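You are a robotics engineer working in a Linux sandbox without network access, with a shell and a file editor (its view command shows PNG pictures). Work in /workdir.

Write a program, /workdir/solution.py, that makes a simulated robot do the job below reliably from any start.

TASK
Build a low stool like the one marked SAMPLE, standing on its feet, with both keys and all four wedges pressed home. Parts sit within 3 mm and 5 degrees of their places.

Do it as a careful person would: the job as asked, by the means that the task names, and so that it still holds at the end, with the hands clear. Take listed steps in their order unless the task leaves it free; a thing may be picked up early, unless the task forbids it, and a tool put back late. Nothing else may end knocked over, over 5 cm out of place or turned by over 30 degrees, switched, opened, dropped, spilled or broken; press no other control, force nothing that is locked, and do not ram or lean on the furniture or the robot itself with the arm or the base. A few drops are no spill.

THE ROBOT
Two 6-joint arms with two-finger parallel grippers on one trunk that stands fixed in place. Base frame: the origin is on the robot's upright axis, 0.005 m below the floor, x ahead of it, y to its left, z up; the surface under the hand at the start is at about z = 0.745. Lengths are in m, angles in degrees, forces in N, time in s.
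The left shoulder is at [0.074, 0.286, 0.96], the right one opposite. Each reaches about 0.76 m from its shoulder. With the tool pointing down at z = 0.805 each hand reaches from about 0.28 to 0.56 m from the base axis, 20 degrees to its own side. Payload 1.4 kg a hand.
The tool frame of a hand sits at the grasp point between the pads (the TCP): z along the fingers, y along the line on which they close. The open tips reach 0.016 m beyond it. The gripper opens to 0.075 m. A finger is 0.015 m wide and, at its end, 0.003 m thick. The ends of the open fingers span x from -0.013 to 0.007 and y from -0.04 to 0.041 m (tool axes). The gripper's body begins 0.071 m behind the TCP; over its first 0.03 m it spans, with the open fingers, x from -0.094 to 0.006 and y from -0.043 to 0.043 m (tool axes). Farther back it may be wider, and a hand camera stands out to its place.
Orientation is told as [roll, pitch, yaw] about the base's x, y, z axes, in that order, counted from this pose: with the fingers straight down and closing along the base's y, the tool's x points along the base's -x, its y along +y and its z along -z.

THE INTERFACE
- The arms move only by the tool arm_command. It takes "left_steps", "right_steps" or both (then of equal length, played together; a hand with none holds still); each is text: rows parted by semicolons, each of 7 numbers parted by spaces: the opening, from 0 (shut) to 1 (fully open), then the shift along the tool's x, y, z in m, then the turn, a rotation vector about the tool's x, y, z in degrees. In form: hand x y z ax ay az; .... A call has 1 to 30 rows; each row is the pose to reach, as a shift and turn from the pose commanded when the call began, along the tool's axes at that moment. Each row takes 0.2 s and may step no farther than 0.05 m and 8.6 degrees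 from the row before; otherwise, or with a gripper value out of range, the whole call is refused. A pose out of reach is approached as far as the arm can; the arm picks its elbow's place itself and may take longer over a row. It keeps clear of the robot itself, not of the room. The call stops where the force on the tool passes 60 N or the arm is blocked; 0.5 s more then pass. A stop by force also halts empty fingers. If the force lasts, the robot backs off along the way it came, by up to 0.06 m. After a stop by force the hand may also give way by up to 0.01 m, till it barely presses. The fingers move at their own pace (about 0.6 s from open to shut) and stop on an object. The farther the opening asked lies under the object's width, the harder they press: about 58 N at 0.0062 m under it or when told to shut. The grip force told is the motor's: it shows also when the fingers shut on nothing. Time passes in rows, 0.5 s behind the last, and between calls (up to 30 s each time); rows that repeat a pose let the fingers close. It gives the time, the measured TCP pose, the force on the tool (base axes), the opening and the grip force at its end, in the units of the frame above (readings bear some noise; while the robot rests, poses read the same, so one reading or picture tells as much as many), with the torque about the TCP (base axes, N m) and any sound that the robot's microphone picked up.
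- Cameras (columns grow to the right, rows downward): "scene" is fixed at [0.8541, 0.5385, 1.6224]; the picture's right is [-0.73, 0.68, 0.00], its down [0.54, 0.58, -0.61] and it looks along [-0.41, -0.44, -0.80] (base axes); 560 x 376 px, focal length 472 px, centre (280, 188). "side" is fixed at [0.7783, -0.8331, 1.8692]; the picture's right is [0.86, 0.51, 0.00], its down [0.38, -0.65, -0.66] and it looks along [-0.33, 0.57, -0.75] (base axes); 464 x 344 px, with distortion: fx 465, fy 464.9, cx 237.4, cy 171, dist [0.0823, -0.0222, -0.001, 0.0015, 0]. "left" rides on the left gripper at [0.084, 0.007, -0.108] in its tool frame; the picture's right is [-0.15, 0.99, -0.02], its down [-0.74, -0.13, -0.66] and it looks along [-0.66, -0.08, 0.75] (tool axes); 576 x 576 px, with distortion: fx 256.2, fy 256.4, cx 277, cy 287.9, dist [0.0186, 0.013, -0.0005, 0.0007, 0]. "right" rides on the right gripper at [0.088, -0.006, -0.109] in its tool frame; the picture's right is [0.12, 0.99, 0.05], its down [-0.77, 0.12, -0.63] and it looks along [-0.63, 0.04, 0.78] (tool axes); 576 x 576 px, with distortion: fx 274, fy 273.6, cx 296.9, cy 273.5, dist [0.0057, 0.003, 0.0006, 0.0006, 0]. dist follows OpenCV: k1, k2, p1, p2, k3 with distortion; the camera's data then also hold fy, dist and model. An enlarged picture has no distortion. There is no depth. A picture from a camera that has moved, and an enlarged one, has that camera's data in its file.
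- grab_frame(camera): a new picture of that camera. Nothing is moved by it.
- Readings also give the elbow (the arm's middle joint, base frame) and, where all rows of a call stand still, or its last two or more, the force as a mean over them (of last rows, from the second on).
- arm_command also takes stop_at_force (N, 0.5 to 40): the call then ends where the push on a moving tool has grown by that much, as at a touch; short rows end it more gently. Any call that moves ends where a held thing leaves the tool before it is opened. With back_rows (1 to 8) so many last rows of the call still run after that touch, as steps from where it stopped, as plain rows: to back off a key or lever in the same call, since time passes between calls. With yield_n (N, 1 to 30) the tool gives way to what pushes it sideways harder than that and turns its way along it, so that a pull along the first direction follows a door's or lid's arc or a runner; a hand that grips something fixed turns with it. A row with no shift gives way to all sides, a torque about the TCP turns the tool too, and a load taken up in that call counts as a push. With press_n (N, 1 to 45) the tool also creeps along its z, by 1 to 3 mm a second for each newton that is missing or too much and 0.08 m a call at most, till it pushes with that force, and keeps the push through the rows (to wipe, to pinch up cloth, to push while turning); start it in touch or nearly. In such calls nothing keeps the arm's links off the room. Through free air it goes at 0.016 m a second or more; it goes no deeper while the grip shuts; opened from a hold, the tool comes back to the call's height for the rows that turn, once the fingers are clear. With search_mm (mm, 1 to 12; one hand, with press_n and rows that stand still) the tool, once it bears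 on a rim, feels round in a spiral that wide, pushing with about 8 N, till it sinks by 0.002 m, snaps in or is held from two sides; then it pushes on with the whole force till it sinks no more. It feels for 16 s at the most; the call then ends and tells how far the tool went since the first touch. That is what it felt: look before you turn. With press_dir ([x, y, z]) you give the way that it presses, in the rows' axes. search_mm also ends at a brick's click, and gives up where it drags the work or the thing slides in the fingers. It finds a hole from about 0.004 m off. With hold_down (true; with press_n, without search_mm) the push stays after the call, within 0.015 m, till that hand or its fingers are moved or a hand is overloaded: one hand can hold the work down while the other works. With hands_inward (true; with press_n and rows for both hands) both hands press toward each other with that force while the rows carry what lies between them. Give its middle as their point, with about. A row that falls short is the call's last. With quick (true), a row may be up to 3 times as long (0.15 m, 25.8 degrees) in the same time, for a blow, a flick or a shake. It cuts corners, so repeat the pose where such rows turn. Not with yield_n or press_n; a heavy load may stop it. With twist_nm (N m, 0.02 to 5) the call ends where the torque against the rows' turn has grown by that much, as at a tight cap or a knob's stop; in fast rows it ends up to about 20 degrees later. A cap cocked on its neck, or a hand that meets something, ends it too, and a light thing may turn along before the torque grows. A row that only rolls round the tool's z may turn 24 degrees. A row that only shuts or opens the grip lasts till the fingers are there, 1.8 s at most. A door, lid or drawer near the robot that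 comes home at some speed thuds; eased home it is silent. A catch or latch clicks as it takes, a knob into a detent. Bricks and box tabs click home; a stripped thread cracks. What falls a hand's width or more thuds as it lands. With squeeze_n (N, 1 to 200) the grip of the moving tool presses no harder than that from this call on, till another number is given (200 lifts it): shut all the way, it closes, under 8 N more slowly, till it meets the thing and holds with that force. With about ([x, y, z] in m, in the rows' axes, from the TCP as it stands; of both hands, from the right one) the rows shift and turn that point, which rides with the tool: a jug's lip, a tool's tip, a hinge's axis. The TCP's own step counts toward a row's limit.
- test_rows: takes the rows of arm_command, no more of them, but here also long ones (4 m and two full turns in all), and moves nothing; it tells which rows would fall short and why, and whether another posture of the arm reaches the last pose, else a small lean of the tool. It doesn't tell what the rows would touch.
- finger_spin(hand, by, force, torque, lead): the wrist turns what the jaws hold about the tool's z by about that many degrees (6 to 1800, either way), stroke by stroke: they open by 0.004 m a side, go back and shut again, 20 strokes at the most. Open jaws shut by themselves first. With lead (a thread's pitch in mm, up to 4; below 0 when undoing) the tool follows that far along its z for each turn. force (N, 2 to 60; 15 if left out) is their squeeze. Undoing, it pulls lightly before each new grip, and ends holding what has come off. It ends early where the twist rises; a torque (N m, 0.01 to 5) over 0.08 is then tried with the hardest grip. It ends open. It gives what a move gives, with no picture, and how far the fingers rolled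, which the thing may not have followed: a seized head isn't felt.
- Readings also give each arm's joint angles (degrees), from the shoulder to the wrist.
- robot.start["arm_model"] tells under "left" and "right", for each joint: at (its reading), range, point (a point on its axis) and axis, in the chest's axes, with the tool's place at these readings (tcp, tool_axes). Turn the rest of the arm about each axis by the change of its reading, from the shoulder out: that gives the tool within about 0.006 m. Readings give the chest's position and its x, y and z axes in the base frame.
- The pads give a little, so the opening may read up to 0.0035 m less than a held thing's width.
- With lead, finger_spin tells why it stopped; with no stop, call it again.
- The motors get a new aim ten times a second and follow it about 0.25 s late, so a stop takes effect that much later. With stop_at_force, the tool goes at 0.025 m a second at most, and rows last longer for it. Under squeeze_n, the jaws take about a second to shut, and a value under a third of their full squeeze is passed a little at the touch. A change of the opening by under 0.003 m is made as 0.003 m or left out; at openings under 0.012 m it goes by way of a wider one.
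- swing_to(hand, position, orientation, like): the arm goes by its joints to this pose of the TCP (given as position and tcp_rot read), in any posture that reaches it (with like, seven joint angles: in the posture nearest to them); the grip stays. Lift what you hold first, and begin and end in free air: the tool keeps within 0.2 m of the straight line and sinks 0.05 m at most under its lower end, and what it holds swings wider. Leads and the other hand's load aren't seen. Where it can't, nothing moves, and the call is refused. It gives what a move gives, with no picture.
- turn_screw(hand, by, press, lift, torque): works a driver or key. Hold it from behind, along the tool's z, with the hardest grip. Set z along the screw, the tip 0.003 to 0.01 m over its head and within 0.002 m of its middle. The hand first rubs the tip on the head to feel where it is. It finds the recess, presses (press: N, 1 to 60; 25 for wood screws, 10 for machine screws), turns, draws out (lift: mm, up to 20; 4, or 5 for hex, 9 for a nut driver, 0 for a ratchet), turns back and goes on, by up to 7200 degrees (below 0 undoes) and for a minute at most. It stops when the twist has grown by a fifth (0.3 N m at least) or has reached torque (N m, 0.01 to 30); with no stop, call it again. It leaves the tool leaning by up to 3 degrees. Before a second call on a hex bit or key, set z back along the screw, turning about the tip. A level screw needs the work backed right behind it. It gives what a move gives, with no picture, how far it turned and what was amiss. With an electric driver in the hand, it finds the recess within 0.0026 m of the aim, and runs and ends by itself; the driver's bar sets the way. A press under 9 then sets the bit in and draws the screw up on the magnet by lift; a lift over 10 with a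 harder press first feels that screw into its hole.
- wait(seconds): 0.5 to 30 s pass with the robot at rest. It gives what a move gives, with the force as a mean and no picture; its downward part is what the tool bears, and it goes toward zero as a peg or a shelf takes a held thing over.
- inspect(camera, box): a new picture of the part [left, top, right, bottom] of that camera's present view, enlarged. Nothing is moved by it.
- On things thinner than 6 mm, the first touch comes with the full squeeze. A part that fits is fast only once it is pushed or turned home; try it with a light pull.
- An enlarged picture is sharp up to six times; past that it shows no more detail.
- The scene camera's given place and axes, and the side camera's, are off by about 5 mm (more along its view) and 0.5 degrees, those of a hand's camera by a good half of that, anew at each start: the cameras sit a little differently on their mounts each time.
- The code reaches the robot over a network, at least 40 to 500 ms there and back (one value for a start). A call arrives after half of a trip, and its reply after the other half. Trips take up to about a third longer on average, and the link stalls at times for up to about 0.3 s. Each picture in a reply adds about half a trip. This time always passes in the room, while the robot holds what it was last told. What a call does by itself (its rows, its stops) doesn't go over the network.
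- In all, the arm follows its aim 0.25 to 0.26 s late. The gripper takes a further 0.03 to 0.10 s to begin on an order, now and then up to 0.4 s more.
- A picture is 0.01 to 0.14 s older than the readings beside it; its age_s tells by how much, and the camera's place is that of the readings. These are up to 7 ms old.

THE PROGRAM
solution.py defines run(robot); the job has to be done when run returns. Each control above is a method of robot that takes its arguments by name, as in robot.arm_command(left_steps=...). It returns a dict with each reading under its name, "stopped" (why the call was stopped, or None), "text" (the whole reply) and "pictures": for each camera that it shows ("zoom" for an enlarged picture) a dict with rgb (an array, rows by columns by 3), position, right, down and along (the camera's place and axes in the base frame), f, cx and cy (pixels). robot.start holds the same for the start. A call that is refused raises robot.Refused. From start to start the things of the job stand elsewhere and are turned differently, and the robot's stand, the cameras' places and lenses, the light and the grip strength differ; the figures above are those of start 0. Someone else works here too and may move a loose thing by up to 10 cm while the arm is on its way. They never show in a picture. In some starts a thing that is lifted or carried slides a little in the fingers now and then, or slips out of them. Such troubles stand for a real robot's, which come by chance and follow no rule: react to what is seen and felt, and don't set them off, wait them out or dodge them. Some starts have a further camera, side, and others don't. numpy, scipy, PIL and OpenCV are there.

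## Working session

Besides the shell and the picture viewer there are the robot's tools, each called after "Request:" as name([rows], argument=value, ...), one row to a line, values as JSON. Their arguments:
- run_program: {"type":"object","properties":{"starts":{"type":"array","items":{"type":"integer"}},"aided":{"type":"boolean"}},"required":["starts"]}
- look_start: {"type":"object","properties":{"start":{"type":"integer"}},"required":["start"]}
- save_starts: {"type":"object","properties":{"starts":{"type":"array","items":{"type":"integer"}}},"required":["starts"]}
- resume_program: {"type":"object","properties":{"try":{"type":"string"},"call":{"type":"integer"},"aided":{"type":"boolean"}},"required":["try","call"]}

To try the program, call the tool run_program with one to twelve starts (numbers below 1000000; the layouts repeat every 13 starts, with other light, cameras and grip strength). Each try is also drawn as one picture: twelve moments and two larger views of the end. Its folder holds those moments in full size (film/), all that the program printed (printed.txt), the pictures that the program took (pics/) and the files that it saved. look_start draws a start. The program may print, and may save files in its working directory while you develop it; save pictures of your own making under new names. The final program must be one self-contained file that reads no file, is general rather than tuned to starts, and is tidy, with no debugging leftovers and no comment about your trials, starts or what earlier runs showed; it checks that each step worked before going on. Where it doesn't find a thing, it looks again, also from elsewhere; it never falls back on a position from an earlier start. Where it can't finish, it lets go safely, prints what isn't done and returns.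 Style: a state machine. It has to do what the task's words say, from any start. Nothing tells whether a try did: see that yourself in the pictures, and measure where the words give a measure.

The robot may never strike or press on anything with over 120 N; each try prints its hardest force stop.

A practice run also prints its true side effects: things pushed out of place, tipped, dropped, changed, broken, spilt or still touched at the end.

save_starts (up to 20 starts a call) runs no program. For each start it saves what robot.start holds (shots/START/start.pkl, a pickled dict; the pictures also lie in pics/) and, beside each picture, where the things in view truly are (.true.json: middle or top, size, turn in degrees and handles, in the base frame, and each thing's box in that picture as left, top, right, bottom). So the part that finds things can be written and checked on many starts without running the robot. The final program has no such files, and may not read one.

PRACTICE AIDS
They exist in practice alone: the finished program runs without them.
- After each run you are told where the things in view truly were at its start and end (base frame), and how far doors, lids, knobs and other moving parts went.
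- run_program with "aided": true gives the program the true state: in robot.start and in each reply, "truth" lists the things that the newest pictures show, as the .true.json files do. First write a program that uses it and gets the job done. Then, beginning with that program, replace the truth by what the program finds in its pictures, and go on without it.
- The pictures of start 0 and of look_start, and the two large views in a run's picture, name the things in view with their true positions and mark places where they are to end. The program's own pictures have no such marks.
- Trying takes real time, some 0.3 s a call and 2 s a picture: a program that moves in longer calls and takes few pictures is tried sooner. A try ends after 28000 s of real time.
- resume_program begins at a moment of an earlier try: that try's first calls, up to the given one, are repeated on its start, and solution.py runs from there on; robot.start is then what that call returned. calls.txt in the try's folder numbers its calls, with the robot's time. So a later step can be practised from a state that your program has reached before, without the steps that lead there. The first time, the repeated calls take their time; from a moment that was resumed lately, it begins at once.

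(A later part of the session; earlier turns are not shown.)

```bash
cd /workdir && cat src/e_arm.py src/f_rig.py
```

```text
# ----------------------------------------------------------------------------
# The arms. The left one is the mirror image of the right one.
# ----------------------------------------------------------------------------

JOINT_LIMITS = np.array([[-148, 173], [-88, 118], [2, 175], [-88, 88], [2, 178], [-118, 118]], float)
JOINT_AXES = (Z, Y, Y, Y, X, Y)
JOINT_PLACES = np.array([(0.06, -0.3, 0.96), (0.02, 0, 0), (0, 0, 0.264), (-0.06, 0, 0.245), (0, 0, 0.074), (0, 0, 0)])
FLANGE = pose((0.044, 0.1663, 0), np.array([[1, 0, 0], [0, 0, 1], [0, -1, 0]], float))
MIRROR = np.diag([1.0, -1.0, 1.0, 1.0])
FULL_OPENING = 0.075
# How far a joint trails its command through friction, and the link its motor through play (degrees).
FRICTION = np.array([0.08, 0.24, 0.08, 0.42, 0.52, 0.55])
BACKLASH = np.array([0.14, 0.08, 0.04, 0.09, 0.17, 0.17])
STIFFNESS = np.array([360.0, 360.0, 370.0, 21.0, 21.0, 21.0])
FLEX = 4000.0  # newtons per metre by which the links bend beyond what the motors read
WANDER = np.array([0.1, 0.12, 0.12, 0.2, 0.15, 0.15])


def joint_frames(hand, q):
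    """The frames behind the six joints, then the tool's."""
    frames, T = [], np.eye(4)
    for place, (i, j), angle in zip(JOINT_PLACES, ((0, 1), (2, 0), (2, 0), (2, 0), (1, 2), (2, 0)), np.radians(q)):
        step = pose(place)
        step[i, i] = step[j, j] = math.cos(angle)
        step[j, i], step[i, j] = math.sin(angle), -math.sin(angle)
        T = T @ step
        frames.append(T)
    frames = np.array(frames + [T @ FLANGE])
    return MIRROR @ frames @ MIRROR if hand == "left" else frames


def forward(hand, q):
    return joint_frames(hand, q)[-1]


def jacobian(hand, q, point):
    """Shift of a point on the tool (m) and turn of the tool (rad) per radian of each joint."""
    frames = joint_frames(hand, q)
    axes = np.array([T[:3, :3] @ (axis * (-1, 1, -1) if hand == "left" else axis) for T, axis in zip(frames, JOINT_AXES)])
    return np.hstack([np.cross(axes, point - frames[:6, :3, 3]), axes]).T


def inverse(hand, T):
    """The elbow-up joint angles for a tool pose or a stack of them, whatever the limits; NaN beyond the arm's length."""
    if hand == "left":
        T = MIRROR @ T @ MIRROR
    x_axis, z_axis = T[..., :3, 0], T[..., :3, 2]
    wx, wy, wz = np.moveaxis(T[..., :3, 3] - 0.044 * x_axis - 0.1663 * z_axis - JOINT_PLACES[0], -1, 0)
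    swing = np.arctan2(wy, wx)
    c, s = np.cos(swing), np.sin(swing)
    (xo, xs), (zo, zs) = ((c * v[..., 0] + s * v[..., 1], c * v[..., 1] - s * v[..., 0]) for v in (x_axis, z_axis))
    side = np.arccos(np.clip(zs, -1, 1))
    pitch = np.arctan2(zo, z_axis[..., 2]) % (2 * math.pi)
    c, s = np.cos(pitch), np.sin(pitch)
    roll = np.arctan2(xs * np.sin(side) - (s * xo + c * x_axis[..., 2]) * zs, c * xo - s * x_axis[..., 2])
    out, up = np.hypot(wx, wy) - 0.02 - 0.074 * s, wz - 0.074 * c
    upper, fore = 0.264, math.hypot(0.06, 0.245)
    cosine = (out * out + up * up - upper * upper - fore * fore) / (2 * upper * fore)
    bend = np.arccos(np.where(np.abs(cosine) > 1, np.nan, cosine))
    shoulder = np.arctan2(out, up) - np.arctan2(fore * np.sin(bend), upper + fore * cosine)
    elbow = bend + math.atan2(0.06, 0.245)
    return np.degrees(np.stack([swing, shoulder, elbow, pitch - shoulder - elbow, side, roll], -1))


def leeway(q):
    """Degrees to the nearest joint limit, the stretched elbow and a folded wrist counting as limits."""
    limits = np.minimum(q - JOINT_LIMITS[:, 0], JOINT_LIMITS[:, 1] - q).min(-1)
    result = np.minimum(limits, np.minimum((q[..., 2] - 28) / 2, 68 - np.abs(q[..., 4] - 90)))
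    return np.where(np.isnan(result), -99.0, result)


def strain(hand, T):
    """A cost for tool poses that grows toward the arm's limits and is infinite close to them."""
    room = leeway(inverse(hand, T))
    return np.where(room > 3.5, 30 / np.maximum(room, 1) ** 1.5, np.inf)


def tool_pose(p, yaw=0.0, tilt=0.0, roll=0.0):
    """Fingers down, turned by yaw, then leaning forward by tilt and sideways by roll."""
    return pose(p, rot(Z, yaw) @ rot(Y, -tilt) @ rot(X, roll) @ DOWN)


class Arm:
    """One arm: where it truly is, learnt from its camera, and commands that allow for its friction."""

    def __init__(self, robot, scene, hand):
        self.robot, self.scene, self.hand = robot, scene, hand
        self.errors = scene.reserve(np.radians([1.2, 1.2, 1.5, 1.8, 2.0, 2.2]))
        self.wander = scene.reserve(np.radians(WANDER))
        self.tool = scene.add(Node(hand + " tool", None, np.eye(4)))
        self.tool.slot = np.r_[self.errors, self.wander]
        self.mount = inv(self.read_pose(robot.start)) @ camera_pose(robot.start["pictures"][hand])
        self.camera = scene.add(Node(hand, self.tool, self.mount), 3.0, 0.35)
        self.palm = scene.add(Node(hand + " palm", self.tool, np.eye(4), palm_shape(self.mount), "robot"))
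        self.fingers = [scene.add(Node(hand + " finger", self.tool, np.eye(4), finger_shape(side), "robot"))
                        for side in (1, -1)]
        self.links = [scene.add(Node(hand + " link", None, np.eye(4), shape, "robot")) for shape in link_shapes()]
        self.q = np.delete(np.array(robot.start[hand + "_joint angles"], float), 2)
        self.lean = np.zeros(6)
        self.aim = self.q.copy()
        self.grip, self.width, self.force = 1.0, FULL_OPENING, np.zeros(3)
        self.load, self.gripped = None, 0.0
        self.sense(robot.start)

    def read_pose(self, reply):
        turn = Rotation.from_euler("xyz", reply[self.hand + "_tcp_rot"], degrees=True).as_matrix()
        return pose(reply[self.hand + "_position"], turn @ DOWN)

    def sense(self, reply):
        self.width = reply[self.hand + "_width"]
        self.force = np.array(reply.get(self.hand + "_mean force", reply[self.hand + "_ft_force"]), float)
        q = inverse(self.hand, self.read_pose(reply))
        listed = np.delete(np.array(reply[self.hand + "_joint angles"], float), 2)
        self.locate(q if np.abs(q - listed).max() < 0.5 else listed)

    def sense_picture(self, data):
        """A hand's picture carries a newer reading of that hand."""
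        q = inverse(self.hand, camera_pose(data) @ inv(self.mount))
        if np.abs(q - self.q).max() < 3:
            self.locate(q)

    def locate(self, q):
        """Pose the arm's nodes from read joint angles; what has moved is known less well."""
        scene = self.scene
        keep = np.exp(-np.abs(q - self.q) / 3.0 - 0.02)
        scene.values = scene.values.copy()
        scene.values[self.wander] *= keep
        scene.cov[self.wander, :] *= keep[:, None]
        scene.cov[:, self.wander] *= keep
        scene.cov[self.wander, self.wander] += (1 - keep ** 2) * np.radians(WANDER) ** 2
        self.q = q
        true = q + self.error()
        frames = joint_frames(self.hand, true)
        T = self.tool.T = frames[-1]
        local = np.kron(np.eye(2), T[:3, :3].T) @ jacobian(self.hand, true, T[:3, 3])
        self.tool.basis = np.hstack([local, local])
        for link, frame in zip(self.links, frames[1:4]):
            link.T = frame
        gap = self.width if self.load is None else self.gripped
        for finger, side in zip(self.fingers, (1, -1)):
            finger.T = pose((0, side * gap / 2, 0))

    def error(self, lean=None):
        """True joint angles less read ones."""
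        values = self.scene.values
        return np.degrees(values[self.errors] + values[self.wander]) - BACKLASH * (self.lean if lean is None else lean)

    def joints(self):
        return self.q + self.error()

    def trim(self, gain=1.0):
        """At rest in free air: correct the reckoned command by the reading."""
        self.aim = self.aim + gain * (self.q + FRICTION * self.lean - self.aim)

    def yielding(self, q, force, point):
        """The angles by which the command must lead the joints for a point of the tool to push with a force."""
        return np.degrees(jacobian(self.hand, q, point)[:3].T @ force / STIFFNESS)

    def hand_bodies(self, tools, opening):
        """The hand's solids at a stack of tool poses, each with the extra room that it should get."""
        for finger, side in zip(self.fingers, (1, -1)):
            yield Solid(finger.shape, 1.0, tools @ pose((0, side * opening / 2, 0))), 0.0
        yield Solid(self.palm.shape, 1.0, tools), 0.003

    def bodies(self, path, opening, carried=()):
        """The same for the whole arm and its load along a path of joint angles."""
        frames = np.array([joint_frames(self.hand, q) for q in path])
        yield from self.hand_bodies(frames[:, -1], opening)
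        for shape, size, T in carried:
            yield Solid(shape, size, frames[:, -1] @ T), 0.0
        for index, link in enumerate(self.links):
            yield Solid(link.shape, 1.0, frames[:, index + 1]), 0.008

    def solids(self, q, opening):
        return [Solid(shape, size, T[0]) for (shape, size, T), _ in self.bodies([q], opening)]

    def rows(self, path, lead=0):
        """Rows that take the true joints along a path, the command leading them by some angles."""
        last, at = self.aim, self.joints()
        rows = []
        for q in path:
            self.lean = np.clip(self.lean + (q - at) / (0.25 * FRICTION), -1, 1)
            at = q
            aim = q - self.error() + FRICTION * self.lean + lead
            aim = np.clip(aim, JOINT_LIMITS[:, 0] + 0.3, JOINT_LIMITS[:, 1] - 0.3)
            rows += [(step, self.lean) for step in self._steps(last, aim)]
            last = aim
        return rows

    def _steps(self, start, goal):
        """Joint angles from start to goal, close enough together for a row each."""
        for count in itertools.count(int(np.abs(goal - start).max() / 9.0) + 1):
            steps = np.linspace(start, goal, count + 1)
            tools = [forward(self.hand, q) for q in steps]
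            if all(distance(A, B) < 0.045 and angle_between(A, B) < 7.8 for A, B in zip(tools, tools[1:])):
                return steps[1:]

    def text(self, rows):
        origin = inv(forward(self.hand, self.aim))
        steps = [origin @ forward(self.hand, aim) for aim, _ in rows]
        return "; ".join(" ".join("%.6f" % v for v in (self.grip, *T[:3, 3], *np.degrees(rotvec(T)))) for T in steps)


# ----------------------------------------------------------------------------
# The robot as a whole: looking, and moving without touching what it shouldn't
# ----------------------------------------------------------------------------


class Setback(Exception):
    """A step didn't go as planned; the job takes stock and tries again."""


def straight(hand, A, B, step):
    """Joint angles along the straight way from one tool pose to another, or None if it leaves the reach."""
    count = int(max(distance(A, B), angle_between(A, B) * 0.004) / step) + 1
    path = inverse(hand, np.array([blend(A, B, t) for t in np.arange(1, count + 1) / count]))
    return path if leeway(path).min() > -2 else None


def between(hand, start, goal, step=0.015):
    """Evenly spaced joint angles from start to goal."""
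    span = np.abs(goal - start) @ np.radians([0.55, 0.5, 0.4, 0.3, 0.25, 0.15])
    return np.linspace(start, goal, int(span / step) + 2)[1:]


class Rig:
    def __init__(self, robot):
        self.robot = robot
        self.scene = Scene(0.96, 0.03)
        self.bench = self.scene.add(Node("bench", None, pose((0, 0, 0.74))), (0.001, 0.001, 10), 0.001)
        self.arms = {hand: Arm(robot, self.scene, hand) for hand in HANDS}
        self.cameras = {hand: arm.camera for hand, arm in self.arms.items()}
        for name, data in robot.start["pictures"].items():
            if name not in HANDS:
                self.cameras[name] = self.scene.add(Node(name, None, camera_pose(data)), (5, 5, 8), 0.5)
        self.fixed_cameras = [name for name in self.cameras if name not in HANDS]
        self.trunk = Solid(trunk_shape(), 1.0, np.eye(4))
        self.random = np.random.default_rng(1)

    # -- looking -------------------------------------------------------------

    def picture(self, name, point=None, span=0.1):
        """A view from a camera; with a point, enlarged to show a span around it."""
        if point is None:
            data = self.robot.grab_frame(camera=name)["pictures"][name]
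        else:
            lens = self.robot.start["pictures"][name]
            size = np.array(lens["rgb"].shape[1::-1])
            x, y, depth = apply(inv(self.cameras[name].world()), point)
            depth = max(depth, 0.03)
            half = size / 2 * np.clip(span * lens["f"] / depth / size.min(), 1 / 6, 0.95)
            middle = np.clip((lens["cx"] + lens["f"] * x / depth, lens["cy"] + lens["f"] * y / depth), half, size - half)
            corners = [int(v) for v in (*(middle - half), *(middle + half))]
            data = self.robot.inspect(camera=name, box=corners)["pictures"]["zoom"]
        if name in self.arms:
            self.arms[name].sense_picture(data)
        return View(data, self.cameras[name])

    def sees(self, name, point, span):
        """Whether a fixed camera has a view of what lies round a point, with no arm in the way."""
        view = View(self.robot.start["pictures"][name], self.cameras[name])
        around = point + span / 5 * np.vstack([np.eye(3), -np.eye(3)])
        local = apply(inv(view.camera.world()), around)
        pixels = view.project(local)
        return np.sum(view.inside(pixels, 5) & (self.scene.cast(view, pixels)[0] > local[:, 2] - span / 2)) >= 2

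    def fit(self, views):
        report = self.scene.fit(views)
        for arm in self.arms.values():
            arm.locate(arm.q)
        return report

    # -- room ----------------------------------------------------------------

    def floor(self):
        return self.bench.T[2, 3]

    def things(self, without=()):
        """The solids of all things that no hand carries, but for some."""
        away = set(without) | {arm.tool for arm in self.arms.values()}
        return [self.scene.solid(node) for node in self.scene.nodes
                if node.shape is not None and node.stuff != "robot" and away.isdisjoint(node.chain())]

    def carried(self, arm):
        """The solids that ride with a hand, in its tool's axes."""
        return [self.scene.solid(node, inv(arm.tool.T) @ node.world()) for node in self.scene.nodes
                if node.tracked and arm.tool in node.chain()]

    def partner(self, arm):
        """The solids of the other arm and of what it carries."""
        other = self.arms["left" if arm.hand == "right" else "right"]
        loads = [Solid(shape, size, other.tool.T @ T) for shape, size, T in self.carried(other)]
        return other.solids(other.joints(), other.width) + loads

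    def room(self, arm, path, opening, obstacles, carried=(), limit=0.02):
        """The gap between an arm and the obstacles, the bench and the trunk at each of some joint angles."""
        result = np.full(len(path), limit)
        for body, extra in arm.bodies(path, opening, carried):
            others = obstacles if body.shape is arm.links[0].shape else obstacles + [self.trunk]
            gaps = np.minimum(clearances(body, others, limit + extra), heights(body) - self.floor())
            result = np.minimum(result, gaps - extra)
        return result

    def route(self, arm, goal):
        """Joint angles that lead an arm freely to a goal, or None."""
        hand, start = arm.hand, arm.joints()
        obstacles, carried = self.things() + self.partner(arm), self.carried(arm)
        opening = arm.gripped if arm.load else max(arm.width, arm.grip * FULL_OPENING)
        ends = [forward(hand, q) for q in (start, goal)]
        at_ends = self.room(arm, [start, goal], opening, obstacles, carried, 0.03)

        def is_free(a, b, margin):
            path = between(hand, a, b)
            for part in (path[2::5], path):
                tools = [forward(hand, q) for q in part]
                need = np.min([[gap - 0.002 + 0.15 * distance(T, end) for T in tools] for gap, end in zip(at_ends, ends)], axis=0)
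                if len(part) and np.any(self.room(arm, part, opening, obstacles, carried, margin) < np.minimum(need, margin) - 1e-6):
                    return False
            return True

        for margin in (0.025, 0.012):
            for stops in self._detours(hand, start, goal, ends):
                legs = list(zip([start] + stops, stops + [goal]))
                if all(is_free(a, b, margin) for a, b in sorted(legs, key=lambda leg: -np.abs(leg[1] - leg[0]).sum())):
                    return stops + [goal]
        return None

    def _detours(self, hand, start, goal, ends):
        """Lists of stops on the way, the plainest first."""
        def raised(q, T, lift):
            for tilt in (0, 15, 30, 45):
                axis = np.cross(unit((T[:3, 3] - joint_frames(hand, q)[0, :3, 3]) * (1, 1, 0)), Z)
                higher = inverse(hand, pose(T[:3, 3] + lift * Z, rot(axis, tilt) @ T[:3, :3]))
                if leeway(higher) > 2:
                    return higher
            return q

        yield []
        low = min(T[2, 3] for T in ends)
        for level in low + np.array([0.04, 0.08, 0.12, 0.17, 0.22, 0.28]):
            yield [raised(q, T, level - T[2, 3]) for q, T in zip((start, goal), ends) if level > T[2, 3]]
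        for _ in range(30):
            first, last = (raised(q, T, self.random.uniform(0.02, 0.16)) for q, T in zip((start, goal), ends))
            middle = (first + last) / 2 + self.random.normal((0, -20, 5, 0, 0, 0), (15, 15, 20, 20, 10, 30))
            if leeway(middle) > 4:
                yield [first, middle, last]

    # -- moving --------------------------------------------------------------

    def sense(self, reply):
        for arm in self.arms.values():
            arm.sense(reply)

    def play(self, plans, hold=0, **options):
        """Send each arm's rows, then hold the last ones; a stop on the way is a setback."""
        count = max(map(len, plans.values())) + hold
        for first in range(0, count, 30):
            span = range(first, min(first + 30, count))
            parts = {arm: [rows[min(i, len(rows) - 1)] for i in span] for arm, rows in plans.items()}
            reply = self.robot.arm_command(**{arm.hand + "_steps": arm.text(rows) for arm, rows in parts.items()}, **options)
            self.sense(reply)
            for arm, rows in parts.items():
                arm.aim, arm.lean = (arm.q, 0 * arm.lean) if reply["stopped"] else rows[-1]
            if reply["stopped"]:
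                raise Setback(reply["stopped"])

    def travel(self, arm, T):
        """Take a tool through free air to a pose."""
        goal = inverse(arm.hand, T)
        stops = self.route(arm, goal) if leeway(goal) > 0 else None
        if stops is None:
            raise Setback("no free way for the %s arm" % arm.hand)
        self.play({arm: arm.rows([q for stop in stops for q in (stop, stop)])}, 2)
        arm.trim(0.8)

    def line(self, arm, poses, step=0.012, force=None):
        """Rows that take a tool straight through some poses; a force is one that it must exert all the way."""
        legs = [straight(arm.hand, A, B, step) for A, B in zip([arm.tool.T, *poses], poses)]
        if any(leg is None for leg in legs):
            raise Setback("a pose is beyond the %s arm's reach" % arm.hand)
        return arm.rows(np.vstack(legs), 0 if force is None else arm.yielding(legs[-1][-1], force, poses[-1][:3, 3]))

    def glide(self, arm, *poses, step=0.012, force=None):
        self.play({arm: self.line(arm, poses, step, force)}, 2)

    def glide_both(self, goals, step):
        """Move both tools straight to their poses, arriving together."""
        plans = {arm: self.line(arm, [T], step) for arm, T in goals.items()}
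        count = max(map(len, plans.values()))
        self.play({arm: [rows[i * len(rows) // count] for i in range(count)] for arm, rows in plans.items()}, 2)

    def settle(self, arm, T, tolerance, tries=4):
        """In free air, repeat a move till the tool is within a tolerance of its pose."""
        for attempt in range(tries):
            arm.trim(1 / (attempt + 1.6))
            if distance(arm.tool.T, T) < tolerance and angle_between(arm.tool.T, T) < 0.7:
                return
            self.glide(arm, T)

    def press(self, arm, limit, farthest):
        """Bear down step by step, not sideways, till the force reaches a limit or the tool has sunk a distance."""
        start, idle, force = arm.tool.T, arm.force[2], 0.0
        for _ in range(30):
            sunk = start[2, 3] - arm.tool.T[2, 3]
            if force > limit or sunk - force / FLEX > farthest:
                break
            self.glide(arm, lifted(start, -sunk - 0.004), step=0.002, force=-force * Z)
            force = max(arm.force[2] - idle, 0.0)
            if DEBUG: print('      press sunk %.1f force %s'%(1000*(start[2, 3] - arm.tool.T[2, 3]),arm.force),'side',(arm.tool.T-start)[:2,3]*1000)
        return force

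    def relax(self, arm):
        """Take the load off a tool without moving it."""
        for rebound in (0.35, 0.0):
            goal = arm.q + rebound * (arm.q - arm.aim)
            self.play({arm: [(aim, 0 * arm.lean) for aim in np.linspace(arm.aim, goal, 5)[1:]]}, 2)

    def set_grip(self, arm, opening, hold=3):
        arm.grip = min(1.0, opening / FULL_OPENING)
        self.play({arm: [(arm.aim, arm.lean)]}, hold)
```

```bash
cd /workdir && cat src/h_plan.py
```

```text
# ----------------------------------------------------------------------------
# Choosing grasps, the building site and places to put parts aside
# ----------------------------------------------------------------------------

PAD = np.array([0.0015, 0.0, 0.010])
SPARE = 66  # how many millimetres the first end is drawn out till the second one stands
MOVE = 2.5  # the cost of putting a part down and taking it up again


def both_ways(*values):
    return sorted({sign * value for value in values for sign in (1, -1)})


# For each kind: the axis on which the fingers close, the width there, and the pads' places with their costs.
PINCHES = {
    "foot": [(0, 42, [((0, y, 7), (y / 45) ** 2) for y in both_ways(0, 20, 40, 60)])],
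    "board": [(1, 56, [((x, 0, 7), (x / 45) ** 2) for x in both_ways(0, 25, 50, 75, 120)])],
    "stretcher": [(1, 24, [((x, 0, 20), (x / 60) ** 2) for x in both_ways(0, 25, 50, 70, 125)])],
    "end": [(0, 20, [((0, y, 90), (y / 45) ** 2) for y in both_ways(0, 25, 48)])],
    "key": [(1, 10, [((0, 0, 55), 0.0)]), (0, 16.5, [((0, 0, 57), 1.0)])],
    "wedge": [(0, 19, [((0, 0, 28), 0.0)]), (1, 6.6, [((0, 0, 31), 6.0)])],
}
TILTS = (-30, -15, 0, 8, 16, 24, 32, 40, 46, 52)

Grasps = collections.namedtuple("Grasps", "T width cost")
Plan = collections.namedtuple("Plan", "arm flip grasp width opening way")


def make_grasps(kind, scale):
    """Tool poses in an upright part's frame, with the widths between the pads and the costs."""
    found, finger = [], finger_shape(1)
    for axis, width, places in PINCHES[kind]:
        for (point, cost), side, tilt in itertools.product(places, (0, 180), TILTS):
            T = tool_pose(np.array(point) * scale / 1000, side + 90 * (axis == 0), tilt) @ pose(-PAD)
            rise = max(0.0025 - apply(T, finger.corners)[:, 2].min(), 0)
            found.append((lifted(T, rise), width * scale / 1000, cost + (tilt / 32) ** 2))
    return Grasps(*map(np.array, zip(*found)))


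def make_pokes(kind, scale):
    """Tool poses in a key's or wedge's frame that put the shut fingertips on its head."""
    found = []
    for yaw, tilt, x in itertools.product((0, 90, 180, 270), TILTS, (0, -3, 3)):
        tip = (0.0015 + 0.0055 * np.sign(tilt), 0, 0.016)
        T = tool_pose((x * scale / 1000, 0, SHAPES[kind].high[2] * scale), yaw, tilt) @ pose(np.negative(tip))
        found.append((T, 0.0, (x / 6) ** 2 + (tilt / 32) ** 2))
    return Grasps(*map(np.array, zip(*found)))


class Slot:
    """A place in the stool, in millimetres, with the offsets along which its part comes."""

    def __init__(self, kind, place, *offsets):
        self.kind, self.place, self.offsets, self.part = kind, np.array(place, float), np.array(offsets, float), None

    def home(self, scale):
        return pose(self.place * scale / 1000)

    def way(self, scale):
        return np.array([pose((self.place + offset) * scale / 1000) for offset in self.offsets])


def make_slots():
    """The stool's places in the order of building."""
    return ([Slot("foot", (x, 0, 0), (0, 0, 40), (0, 0, 0)) for x in (-95, 95)]
            + [Slot("end", (-95, 0, 24), (0, 0, 35), (0, 0, 0)),
               Slot("stretcher", (0, 0, 56), (6, 0, 10), (-SPARE, 0, 0)),
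               Slot("end", (95, 0, 24), (0, 0, 35), (-24, 0, 0), (0, 0, 0))]
            + [Slot("key", (x, 0, 57), (0, 0, 46), (0, 0, 27)) for x in (-112, 112)]
            + [Slot("board", (0, y, 134), (0, 0, 32), (0, 0, 0)) for y in (-34, 34)]
            + [Slot("wedge", (x, y, 138), (0, 0, 24), (0, 0, 0)) for x in (-95, 95) for y in (-34, 34)])


def flat_poses(x, y, z, yaw):
    poses = np.tile(np.eye(4), (len(x), 1, 1))
    poses[:, :3, :3] = Rotation.from_rotvec(np.outer(yaw, Z), degrees=True).as_matrix()
    poses[:, 0, 3], poses[:, 1, 3], poses[:, 2, 3] = x, y, z
    return poses


def patch(low, high):
    """Points that cover a rectangle on the bench."""
    x, y = np.meshgrid(*(np.linspace(a, b, int((b - a) / 0.015) + 2) for a, b in zip(low[:2], high[:2])))
    return np.column_stack([x.ravel(), y.ravel(), np.zeros(x.size)])


def plan_gaps(points, poses, solids):
    """For each pose, how far the points stay from some solids as seen from above."""
    cell, origin = 0.002, WORK_AREA[0] - 0.2
    grid = np.ones(((WORK_AREA[1] + 0.2 - origin) / cell).astype(int)[::-1], np.uint8)
    for shape, size, T in solids:
        corners = (apply(T, shape.corners * size)[:, :2] - origin) / cell
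        cv2.fillConvexPoly(grid, cv2.convexHull(corners.round().astype(np.int32)), 0)
    moved = points @ poses[:, :2, :3].transpose(0, 2, 1) + poses[:, None, :2, 3]
    return lookup(cv2.distanceTransform(grid, cv2.DIST_L2, 5), (moved - origin) / cell).min(1) * cell


class Planner:
    def __init__(self, rig, parts, edge):
        self.rig, self.scene, self.parts, self.edge = rig, rig.scene, parts, edge
        self.slots = make_slots()
        racked = np.mean([part.world()[:3, 3] for part in parts if part.kind not in LOOSE], axis=0)
        self.holder, self.builder = (rig.arms[hand] for hand in (HANDS if racked[1] < 0 else HANDS[::-1]))
        across = [apply(inv(edge) @ T, shape.corners * size)[:, 0] for shape, size, T in rig.things()]
        self.span = np.concatenate(across).min() - 0.03, np.concatenate(across).max() + 0.08
        self.site = None
        self._grasps = {}

    def grasps(self, kind):
        key = kind, round(self.scene.scale, 3)
        if key not in self._grasps:
            self._grasps[key] = make_grasps(*key)
        return self._grasps[key]

    def solid(self, kind, T):
        return Solid(SHAPES[kind], self.scene.scale, T)

    def arms_for(self, kind):
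        return [self.builder] if kind in ("end", "stretcher") else [self.builder, self.holder]

    # -- grasps --------------------------------------------------------------

    def opening_for(self, arm, start, grasp, width, obstacles):
        """How far to open the fingers to come down freely on a grasp, or None."""
        path = inverse(arm.hand, np.array([lifted(start @ grasp, h) for h in (0, 0.012, 0.025, 0.045)]))
        for slack in (0.02, 0.012):
            opening = min(width + slack, FULL_OPENING)
            if self.rig.room(arm, path, opening, obstacles, limit=0.003).min() > 0.002:
                return opening
        return None

    def choose(self, kind, start, way, arms, obstacles, wary=()):
        """The easiest plan to take a part, either way round, from a pose along a way; None if there is none.

        The arm stays clear of the obstacles, and well clear of the wary ones."""
        grasps, options = self.grasps(kind), []
        for arm, flip in itertools.product(arms, (np.eye(4), HALF_TURN)):
            poses = np.array([start @ flip, lifted(start @ flip, 0.045), *way])
            strains = strain(arm.hand, poses[:, None] @ grasps.T)
            costs = grasps.cost + strains[:2].max(0) + strains[2:].max(0)
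            options += [(costs[g], arm, flip, grasps.T[g], grasps.width[g]) for g in np.flatnonzero(np.isfinite(costs))]
        for _, arm, flip, grasp, width in sorted(options, key=lambda option: option[0])[:150]:
            path = inverse(arm.hand, way @ grasp)
            if self.rig.room(arm, path, width + 0.008, obstacles, limit=0.002).min() > 0.001:
                opening = self.opening_for(arm, start @ flip, grasp, width, [*obstacles, *wary, self.solid(kind, start)])
                if opening and self.apart(arm, path, width + 0.02, wary):
                    return Plan(arm, flip, grasp, width, opening, way)
        return None

    def apart(self, arm, path, opening, solids):
        return not solids or all(clearances(body, solids, 0.02).min() > 0.012 for body, _ in arm.bodies(path, opening))

    def poke(self, kind, way, obstacles):
        """The easiest plan to press a key or wedge along a way with the shut fingertips, or None."""
        pokes = make_pokes(kind, self.scene.scale)
        options = [(cost, arm, T) for arm in self.rig.arms.values()
                   for cost, T in zip(pokes.cost + strain(arm.hand, way[:, None] @ pokes.T).max(0), pokes.T) if np.isfinite(cost)]
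        for _, arm, T in sorted(options, key=lambda option: option[0]):
            if self.rig.room(arm, inverse(arm.hand, way @ T), 0.0, obstacles, limit=0.003).min() > 0.0025:
                return Plan(arm, np.eye(4), T, 0.0, 0.0, way)
        return None

    def hand_costs(self, arm, grasps, poses, obstacles, slack):
        """The costs of grasps, infinite where the hand alone would touch obstacles at one of a part's poses."""
        costs = grasps.cost.copy()
        for width in np.unique(grasps.width):
            own = np.flatnonzero(grasps.width == width)
            for body, extra in arm.hand_bodies((poses[:, None] @ grasps.T[own]).reshape(-1, 4, 4), width + slack):
                gaps = np.minimum(clearances(body, obstacles, 0.006), heights(body) - self.rig.floor()) - extra
                costs[own[gaps.reshape(len(poses), -1).min(0) < 0.0015]] = np.inf
        return costs

    def taking_costs(self, arm, kind, start, obstacles):
        grasps, poses = self.grasps(kind), np.array([start, lifted(start, 0.02), lifted(start, 0.045)])
        return (self.hand_costs(arm, grasps, poses, obstacles + [self.solid(kind, start)], 0.012)
                + strain(arm.hand, poses[::2, None] @ grasps.T).max(0))

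    def twins(self, kind):
        """For each grasp, the one that it becomes when the part is turned by half a turn."""
        T = self.grasps(kind).T
        return np.abs((HALF_TURN @ T)[:, None] - T).sum((2, 3)).argmin(1)

    # -- the stages of the job, as they should come --------------------------

    def built(self, slot, site):
        """The solids of the stool just before a slot is filled."""
        scale, count = self.scene.scale, self.slots.index(slot)
        drawn = pose(-SPARE * scale / 1000 * X) if count in (3, 4) else np.eye(4)
        return [self.solid(other.kind, site @ (drawn if other.place[0] <= 0 else np.eye(4)) @ other.home(scale))
                for other in self.slots[:count]]

    def supply(self, kind, parts):
        """The parts of a kind in the order of their use, which begins on the holder's side."""
        shoulder = self.holder.links[0].T
        return sorted((part for part in parts if part.kind == kind), key=lambda part: distance(part.world(), shoulder))

    def waiting(self, slot, layout, part=None):
        """The solids around the stool just before a slot is filled, with the parts lying as a layout tells."""
        kinds = {other.kind for other in self.slots[self.slots.index(slot):]}
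        return self.rig.things(self.parts) + [self.solid(other.kind, T) for other, T in layout.items()
                                              if other.kind in kinds and other is not part]

    def hold(self, end, obstacles):
        """A plan for the holder to take the first end where it stands and draw it out."""
        drawn = shifted(end, -SPARE * self.scene.scale / 1000 * self.site[:3, 0])
        return self.choose("end", end, np.array([end, drawn]), [self.holder], obstacles)

    def delivery(self, part, start, slot, layout):
        """A plan that would take a part from a pose into a slot when its turn comes, or None."""
        scale = self.scene.scale
        obstacles = self.waiting(slot, layout, part) + self.built(slot, self.site)
        way = self.site @ slot.way(scale)
        wary = self.holding if slot in self.slots[3:5] else []
        return self.choose(part.kind, start, way, self.arms_for(part.kind), obstacles, wary)

    # -- the site ------------------------------------------------------------

    def zone(self):
        """The rectangle, in the stool's frame, that building needs."""
        return np.array([(-141 - SPARE, -82, 0), (130, 82, 100)]) * self.scene.scale / 1000

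    def on_bench(self, points, poses):
        """For each pose, how far the points lie within the bench's known part."""
        local = inv(self.edge) @ poses
        x, y = np.moveaxis(points @ local[:, :2, :3].transpose(0, 2, 1) + local[:, None, :2, 3], 2, 0)
        return np.minimum.reduce([y, x - self.span[0], self.span[1] - x]).min(1)

    def sites(self, layout):
        """Poses for the stool, the easiest first, judged by the arms' reach."""
        scale, floor = self.scene.scale, self.rig.floor()
        x, y, yaw = (axis.ravel() for axis in np.meshgrid(np.arange(0.2, 0.65, 0.015), np.arange(-0.3, 0.31, 0.015), np.arange(0, 360, 10)))
        sites = flat_poses(x, y, floor, yaw)
        feet = np.vstack([patch(*np.array([(x - 21, -82), (x + 21, 82)]) * scale / 1000) for x in (-95 - SPARE, 95)])
        sites = sites[self.on_bench(feet, sites) > 0]
        fixed = self.rig.things([part for part in self.parts if part.kind in LOOSE])
        room = np.minimum(self.on_bench(feet, sites) + 0.012, plan_gaps(patch(*self.zone()), sites, fixed))
        sites, costs = sites[room > 0.015], 0.05 / room[room > 0.015]

        def reach(arm, tools, own):
            """At each site, the least cost among some sequences of tool poses."""
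            usable = np.flatnonzero(np.isfinite(own))
            totals = [(own[usable] + strain(arm.hand, part[:, None, None] @ tools[:, usable]).max(1)).min(1, initial=np.inf)
                      for part in np.array_split(sites, len(sites) // 300 + 1)]
            return np.concatenate(totals)

        origin = pose(floor * Z)
        for slot in sorted(self.slots, key=lambda slot: -slot.place[2]):
            grasps, way = self.grasps(slot.kind), slot.way(scale)
            tools, kin = way[[0, -1], None] @ grasps.T, self.supply(slot.kind, layout)
            if slot.kind not in LOOSE:
                kin = kin[[other for other in self.slots if other.kind == slot.kind].index(slot):]
            around = {part: T for part, T in layout.items() if part in kin or part.kind != slot.kind}
            options = []
            for arm in self.arms_for(slot.kind):
                placing = self.hand_costs(arm, grasps, origin @ way, self.built(slot, origin), 0.008)
                taking = np.min([self.taking_costs(arm, slot.kind, layout[part], self.waiting(slot, around, part))
                                 for part in (kin if slot.kind in LOOSE else kin[:1])], axis=0)
                taking = np.minimum(taking, taking[self.twins(slot.kind)]) - grasps.cost
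                options.append(reach(arm, tools, placing + (np.minimum(taking, MOVE) if slot.kind in LOOSE else taking)))
            costs = costs + np.min(options, axis=0)
            if slot is self.slots[2]:
                way = np.array([lifted(way[-1], 0.045), shifted(way[-1], -SPARE * scale / 1000 * X)])
                costs += reach(self.holder, way[:, None] @ grasps.T, grasps.cost)
            if slot.kind == "key":
                pokes, way = make_pokes("key", scale), np.array([lifted(slot.home(scale), h) for h in (0.045, 0)])
                own = self.hand_costs(self.builder, pokes, origin @ way, self.built(slot, origin), 0.0)
                costs += np.min([reach(arm, way[:, None] @ pokes.T, own) for arm in self.rig.arms.values()], axis=0)
            sites, costs = sites[np.isfinite(costs)], costs[np.isfinite(costs)]
            if DEBUG>1: print("   ",slot.kind,slot.place,len(sites))
            if not len(sites):
                return []
        for part, T in layout.items():
            if part.kind in ("board", "stretcher"):
                costs += MOVE * (plan_gaps(patch(*self.zone()), sites, [self.solid(part.kind, T)]) < 0.02)
        if DEBUG: print('sites',len(sites),np.sort(costs)[:5])
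        return sites[np.argsort(costs)]

    def choose_site(self):
        """Settle on the easiest site at which the whole job can be played through."""
        layout = {part: part.world() for part in self.parts}
        tried = []
        for site in self.sites(layout):
            if len(tried) < 40 and all(distance(site, T) > 0.025 or angle_between(site, T) > 15 for T in tried):
                tried.append(site)
                self.site = site
                if self.rehearse(dict(layout)):
                    return site
        return None

    def rehearse(self, layout):
        scale, racked = self.scene.scale, {part: T for part, T in layout.items() if part.kind not in LOOSE}
        end = self.site @ self.slots[2].home(scale)
        hold = self.hold(end, self.waiting(self.slots[2], racked))
        if hold is None:
            return False
        self.holding = self.holder.solids(inverse(self.holder.hand, hold.way[-1] @ hold.grasp), hold.width)
        for slot in self.slots:
            kin = self.supply(slot.kind, racked)
            if kin:
                part = next((part for part in kin if self.delivery(part, racked[part], slot, racked)), None)
                if DEBUG and not part: print('  no delivery',slot.kind,slot.place)
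                if part is None:
                    return False
                del racked[part]
        placed = {}
        for _ in range(12):
            if len(placed) == 2 and not self.unready(layout):
                return True
            move = self.next_move(layout, placed)
            if move is None:
                if DEBUG: print('  stuck',[p.kind for p in self.unready(layout)],len(placed))
                return False
            part, slot, plan = move
            layout[part] = plan.way[-1]
            if DEBUG: print('  move',part.kind,plan.arm.hand,'slot' if slot else 'aside',plan.way[-1][:2,3].round(2),round(yaw_of(plan.way[-1])),'tilt',round(180-tilt_of(plan.grasp)),'at',apply(plan.grasp,PAD)*1000); getattr(self,'log',[]).append((part,plan.way[-1]))
            if slot:
                placed[part] = slot
        return False

    # -- readying the loose parts --------------------------------------------

    def zone_solid(self):
        return Solid(Shape([box(*(self.zone().T.ravel() * 1000))], creases=False), 1.0, self.site)

    def goals(self, kind):
        return [slot for slot in self.slots if slot.kind == kind and slot.part is None]

    def is_ready(self, part, T, layout):
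        """Whether a board or stretcher lying at a pose is off the site and can later be taken from there."""
        outline = patch(SHAPES[part.kind].low * self.scene.scale, SHAPES[part.kind].high * self.scene.scale)
        return (plan_gaps(outline, T[None], [self.zone_solid()])[0] > 0.012
                and all(self.delivery(part, T, slot, layout) for slot in self.goals(part.kind)))

    def unready(self, layout):
        return [part for part, T in layout.items() if part.kind in ("board", "stretcher") and not self.is_ready(part, T, layout)]

    def next_move(self, layout, placed):
        """The next (part, slot or None, plan) that clears the site or sets a foot on it; None if there is none."""
        for part in sorted(self.unready(layout), key=lambda part: part.kind != "stretcher"):
            plan = self.aside(part, layout, self.goals(part.kind))
            if plan:
                return part, None, plan
        feet = [part for part in layout if part.kind == "foot" and part not in placed]
        slots = [slot for slot in self.slots[:2] if slot not in placed.values()]
        for slot, part in itertools.product(slots, feet):
            way, others = self.site @ slot.way(self.scene.scale), self.waiting(self.slots[0], layout, part)
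            if clearances(self.solid("foot", way[-1:]), others, 0.01)[0] > 0.008:
                plan = self.choose("foot", layout[part], way, self.arms_for("foot"), others)
                if plan:
                    return part, slot, plan
        for part in feet:
            plan = self.aside(part, layout, slots)
            if plan:
                return part, None, plan
        return None

    def aside(self, part, layout, slots):
        """A plan that puts a part where it can later be taken to its slot, or a step nearer to that."""
        scale, kind, random = self.scene.scale, part.kind, np.random.default_rng(2)
        grasps, arms = self.grasps(kind), [self.builder, self.holder]
        others = self.waiting(self.slots[0], layout, part)
        outline = patch(SHAPES[kind].low * scale, SHAPES[kind].high * scale)
        x, y, yaw = random.uniform((0.2, -0.75, 0), (0.7, 0.75, 360), (12000, 3)).T
        spots = flat_poses(x, y, self.rig.floor(), yaw)
        room = np.minimum(plan_gaps(outline, spots, others), self.on_bench(outline, spots) + 0.005)
        spots, room = spots[room > 0.018][:2500], room[room > 0.018][:2500]
        off_site = plan_gaps(outline, spots, [self.zone_solid()])
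        crowding = 0.05 / np.minimum(room, 0.08)
        lying = [grasps.cost + strain(arm.hand, lifted(spots, 0.045)[:, None] @ grasps.T) for arm in arms]
        bring = np.min([(costs + self.taking_costs(arm, kind, layout[part], others)).min(1) for arm, costs in zip(arms, lying)], axis=0)
        onward = []
        for slot in slots:
            way, options = self.site @ slot.way(scale), []
            for arm in self.arms_for(kind):
                placing = self.hand_costs(arm, grasps, way, self.built(slot, self.site) + self.holding * (kind == "stretcher"), 0.008)
                options.append((lying[arms.index(arm)] + placing + strain(arm.hand, way[:, None] @ grasps.T).max(0)).min(1))
            onward.append(np.min(options, axis=0))
        if kind == "foot":
            direct = np.min(onward, axis=0) + crowding
        else:
            direct = np.where(off_site > 0.022, np.max(onward, axis=0) + crowding + 0.05 / np.maximum(off_site, 0.01), np.inf)
        by_relay = crowding + np.min([(costs + (costs + direct[:, None]).min(0)).min(1) for costs in lying], axis=0)
        for final, costs in ((True, bring + direct), (False, bring + by_relay)):
            for index in np.argsort(costs)[:25]:
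                spot = spots[index]
                if np.isfinite(costs[index]) and (kind == "foot" or not final or self.is_ready(part, spot, layout)):
                    plan = self.choose(kind, layout[part], np.array([lifted(spot, 0.04), spot]), arms, others)
                    if plan:
                        return plan
        return None
```

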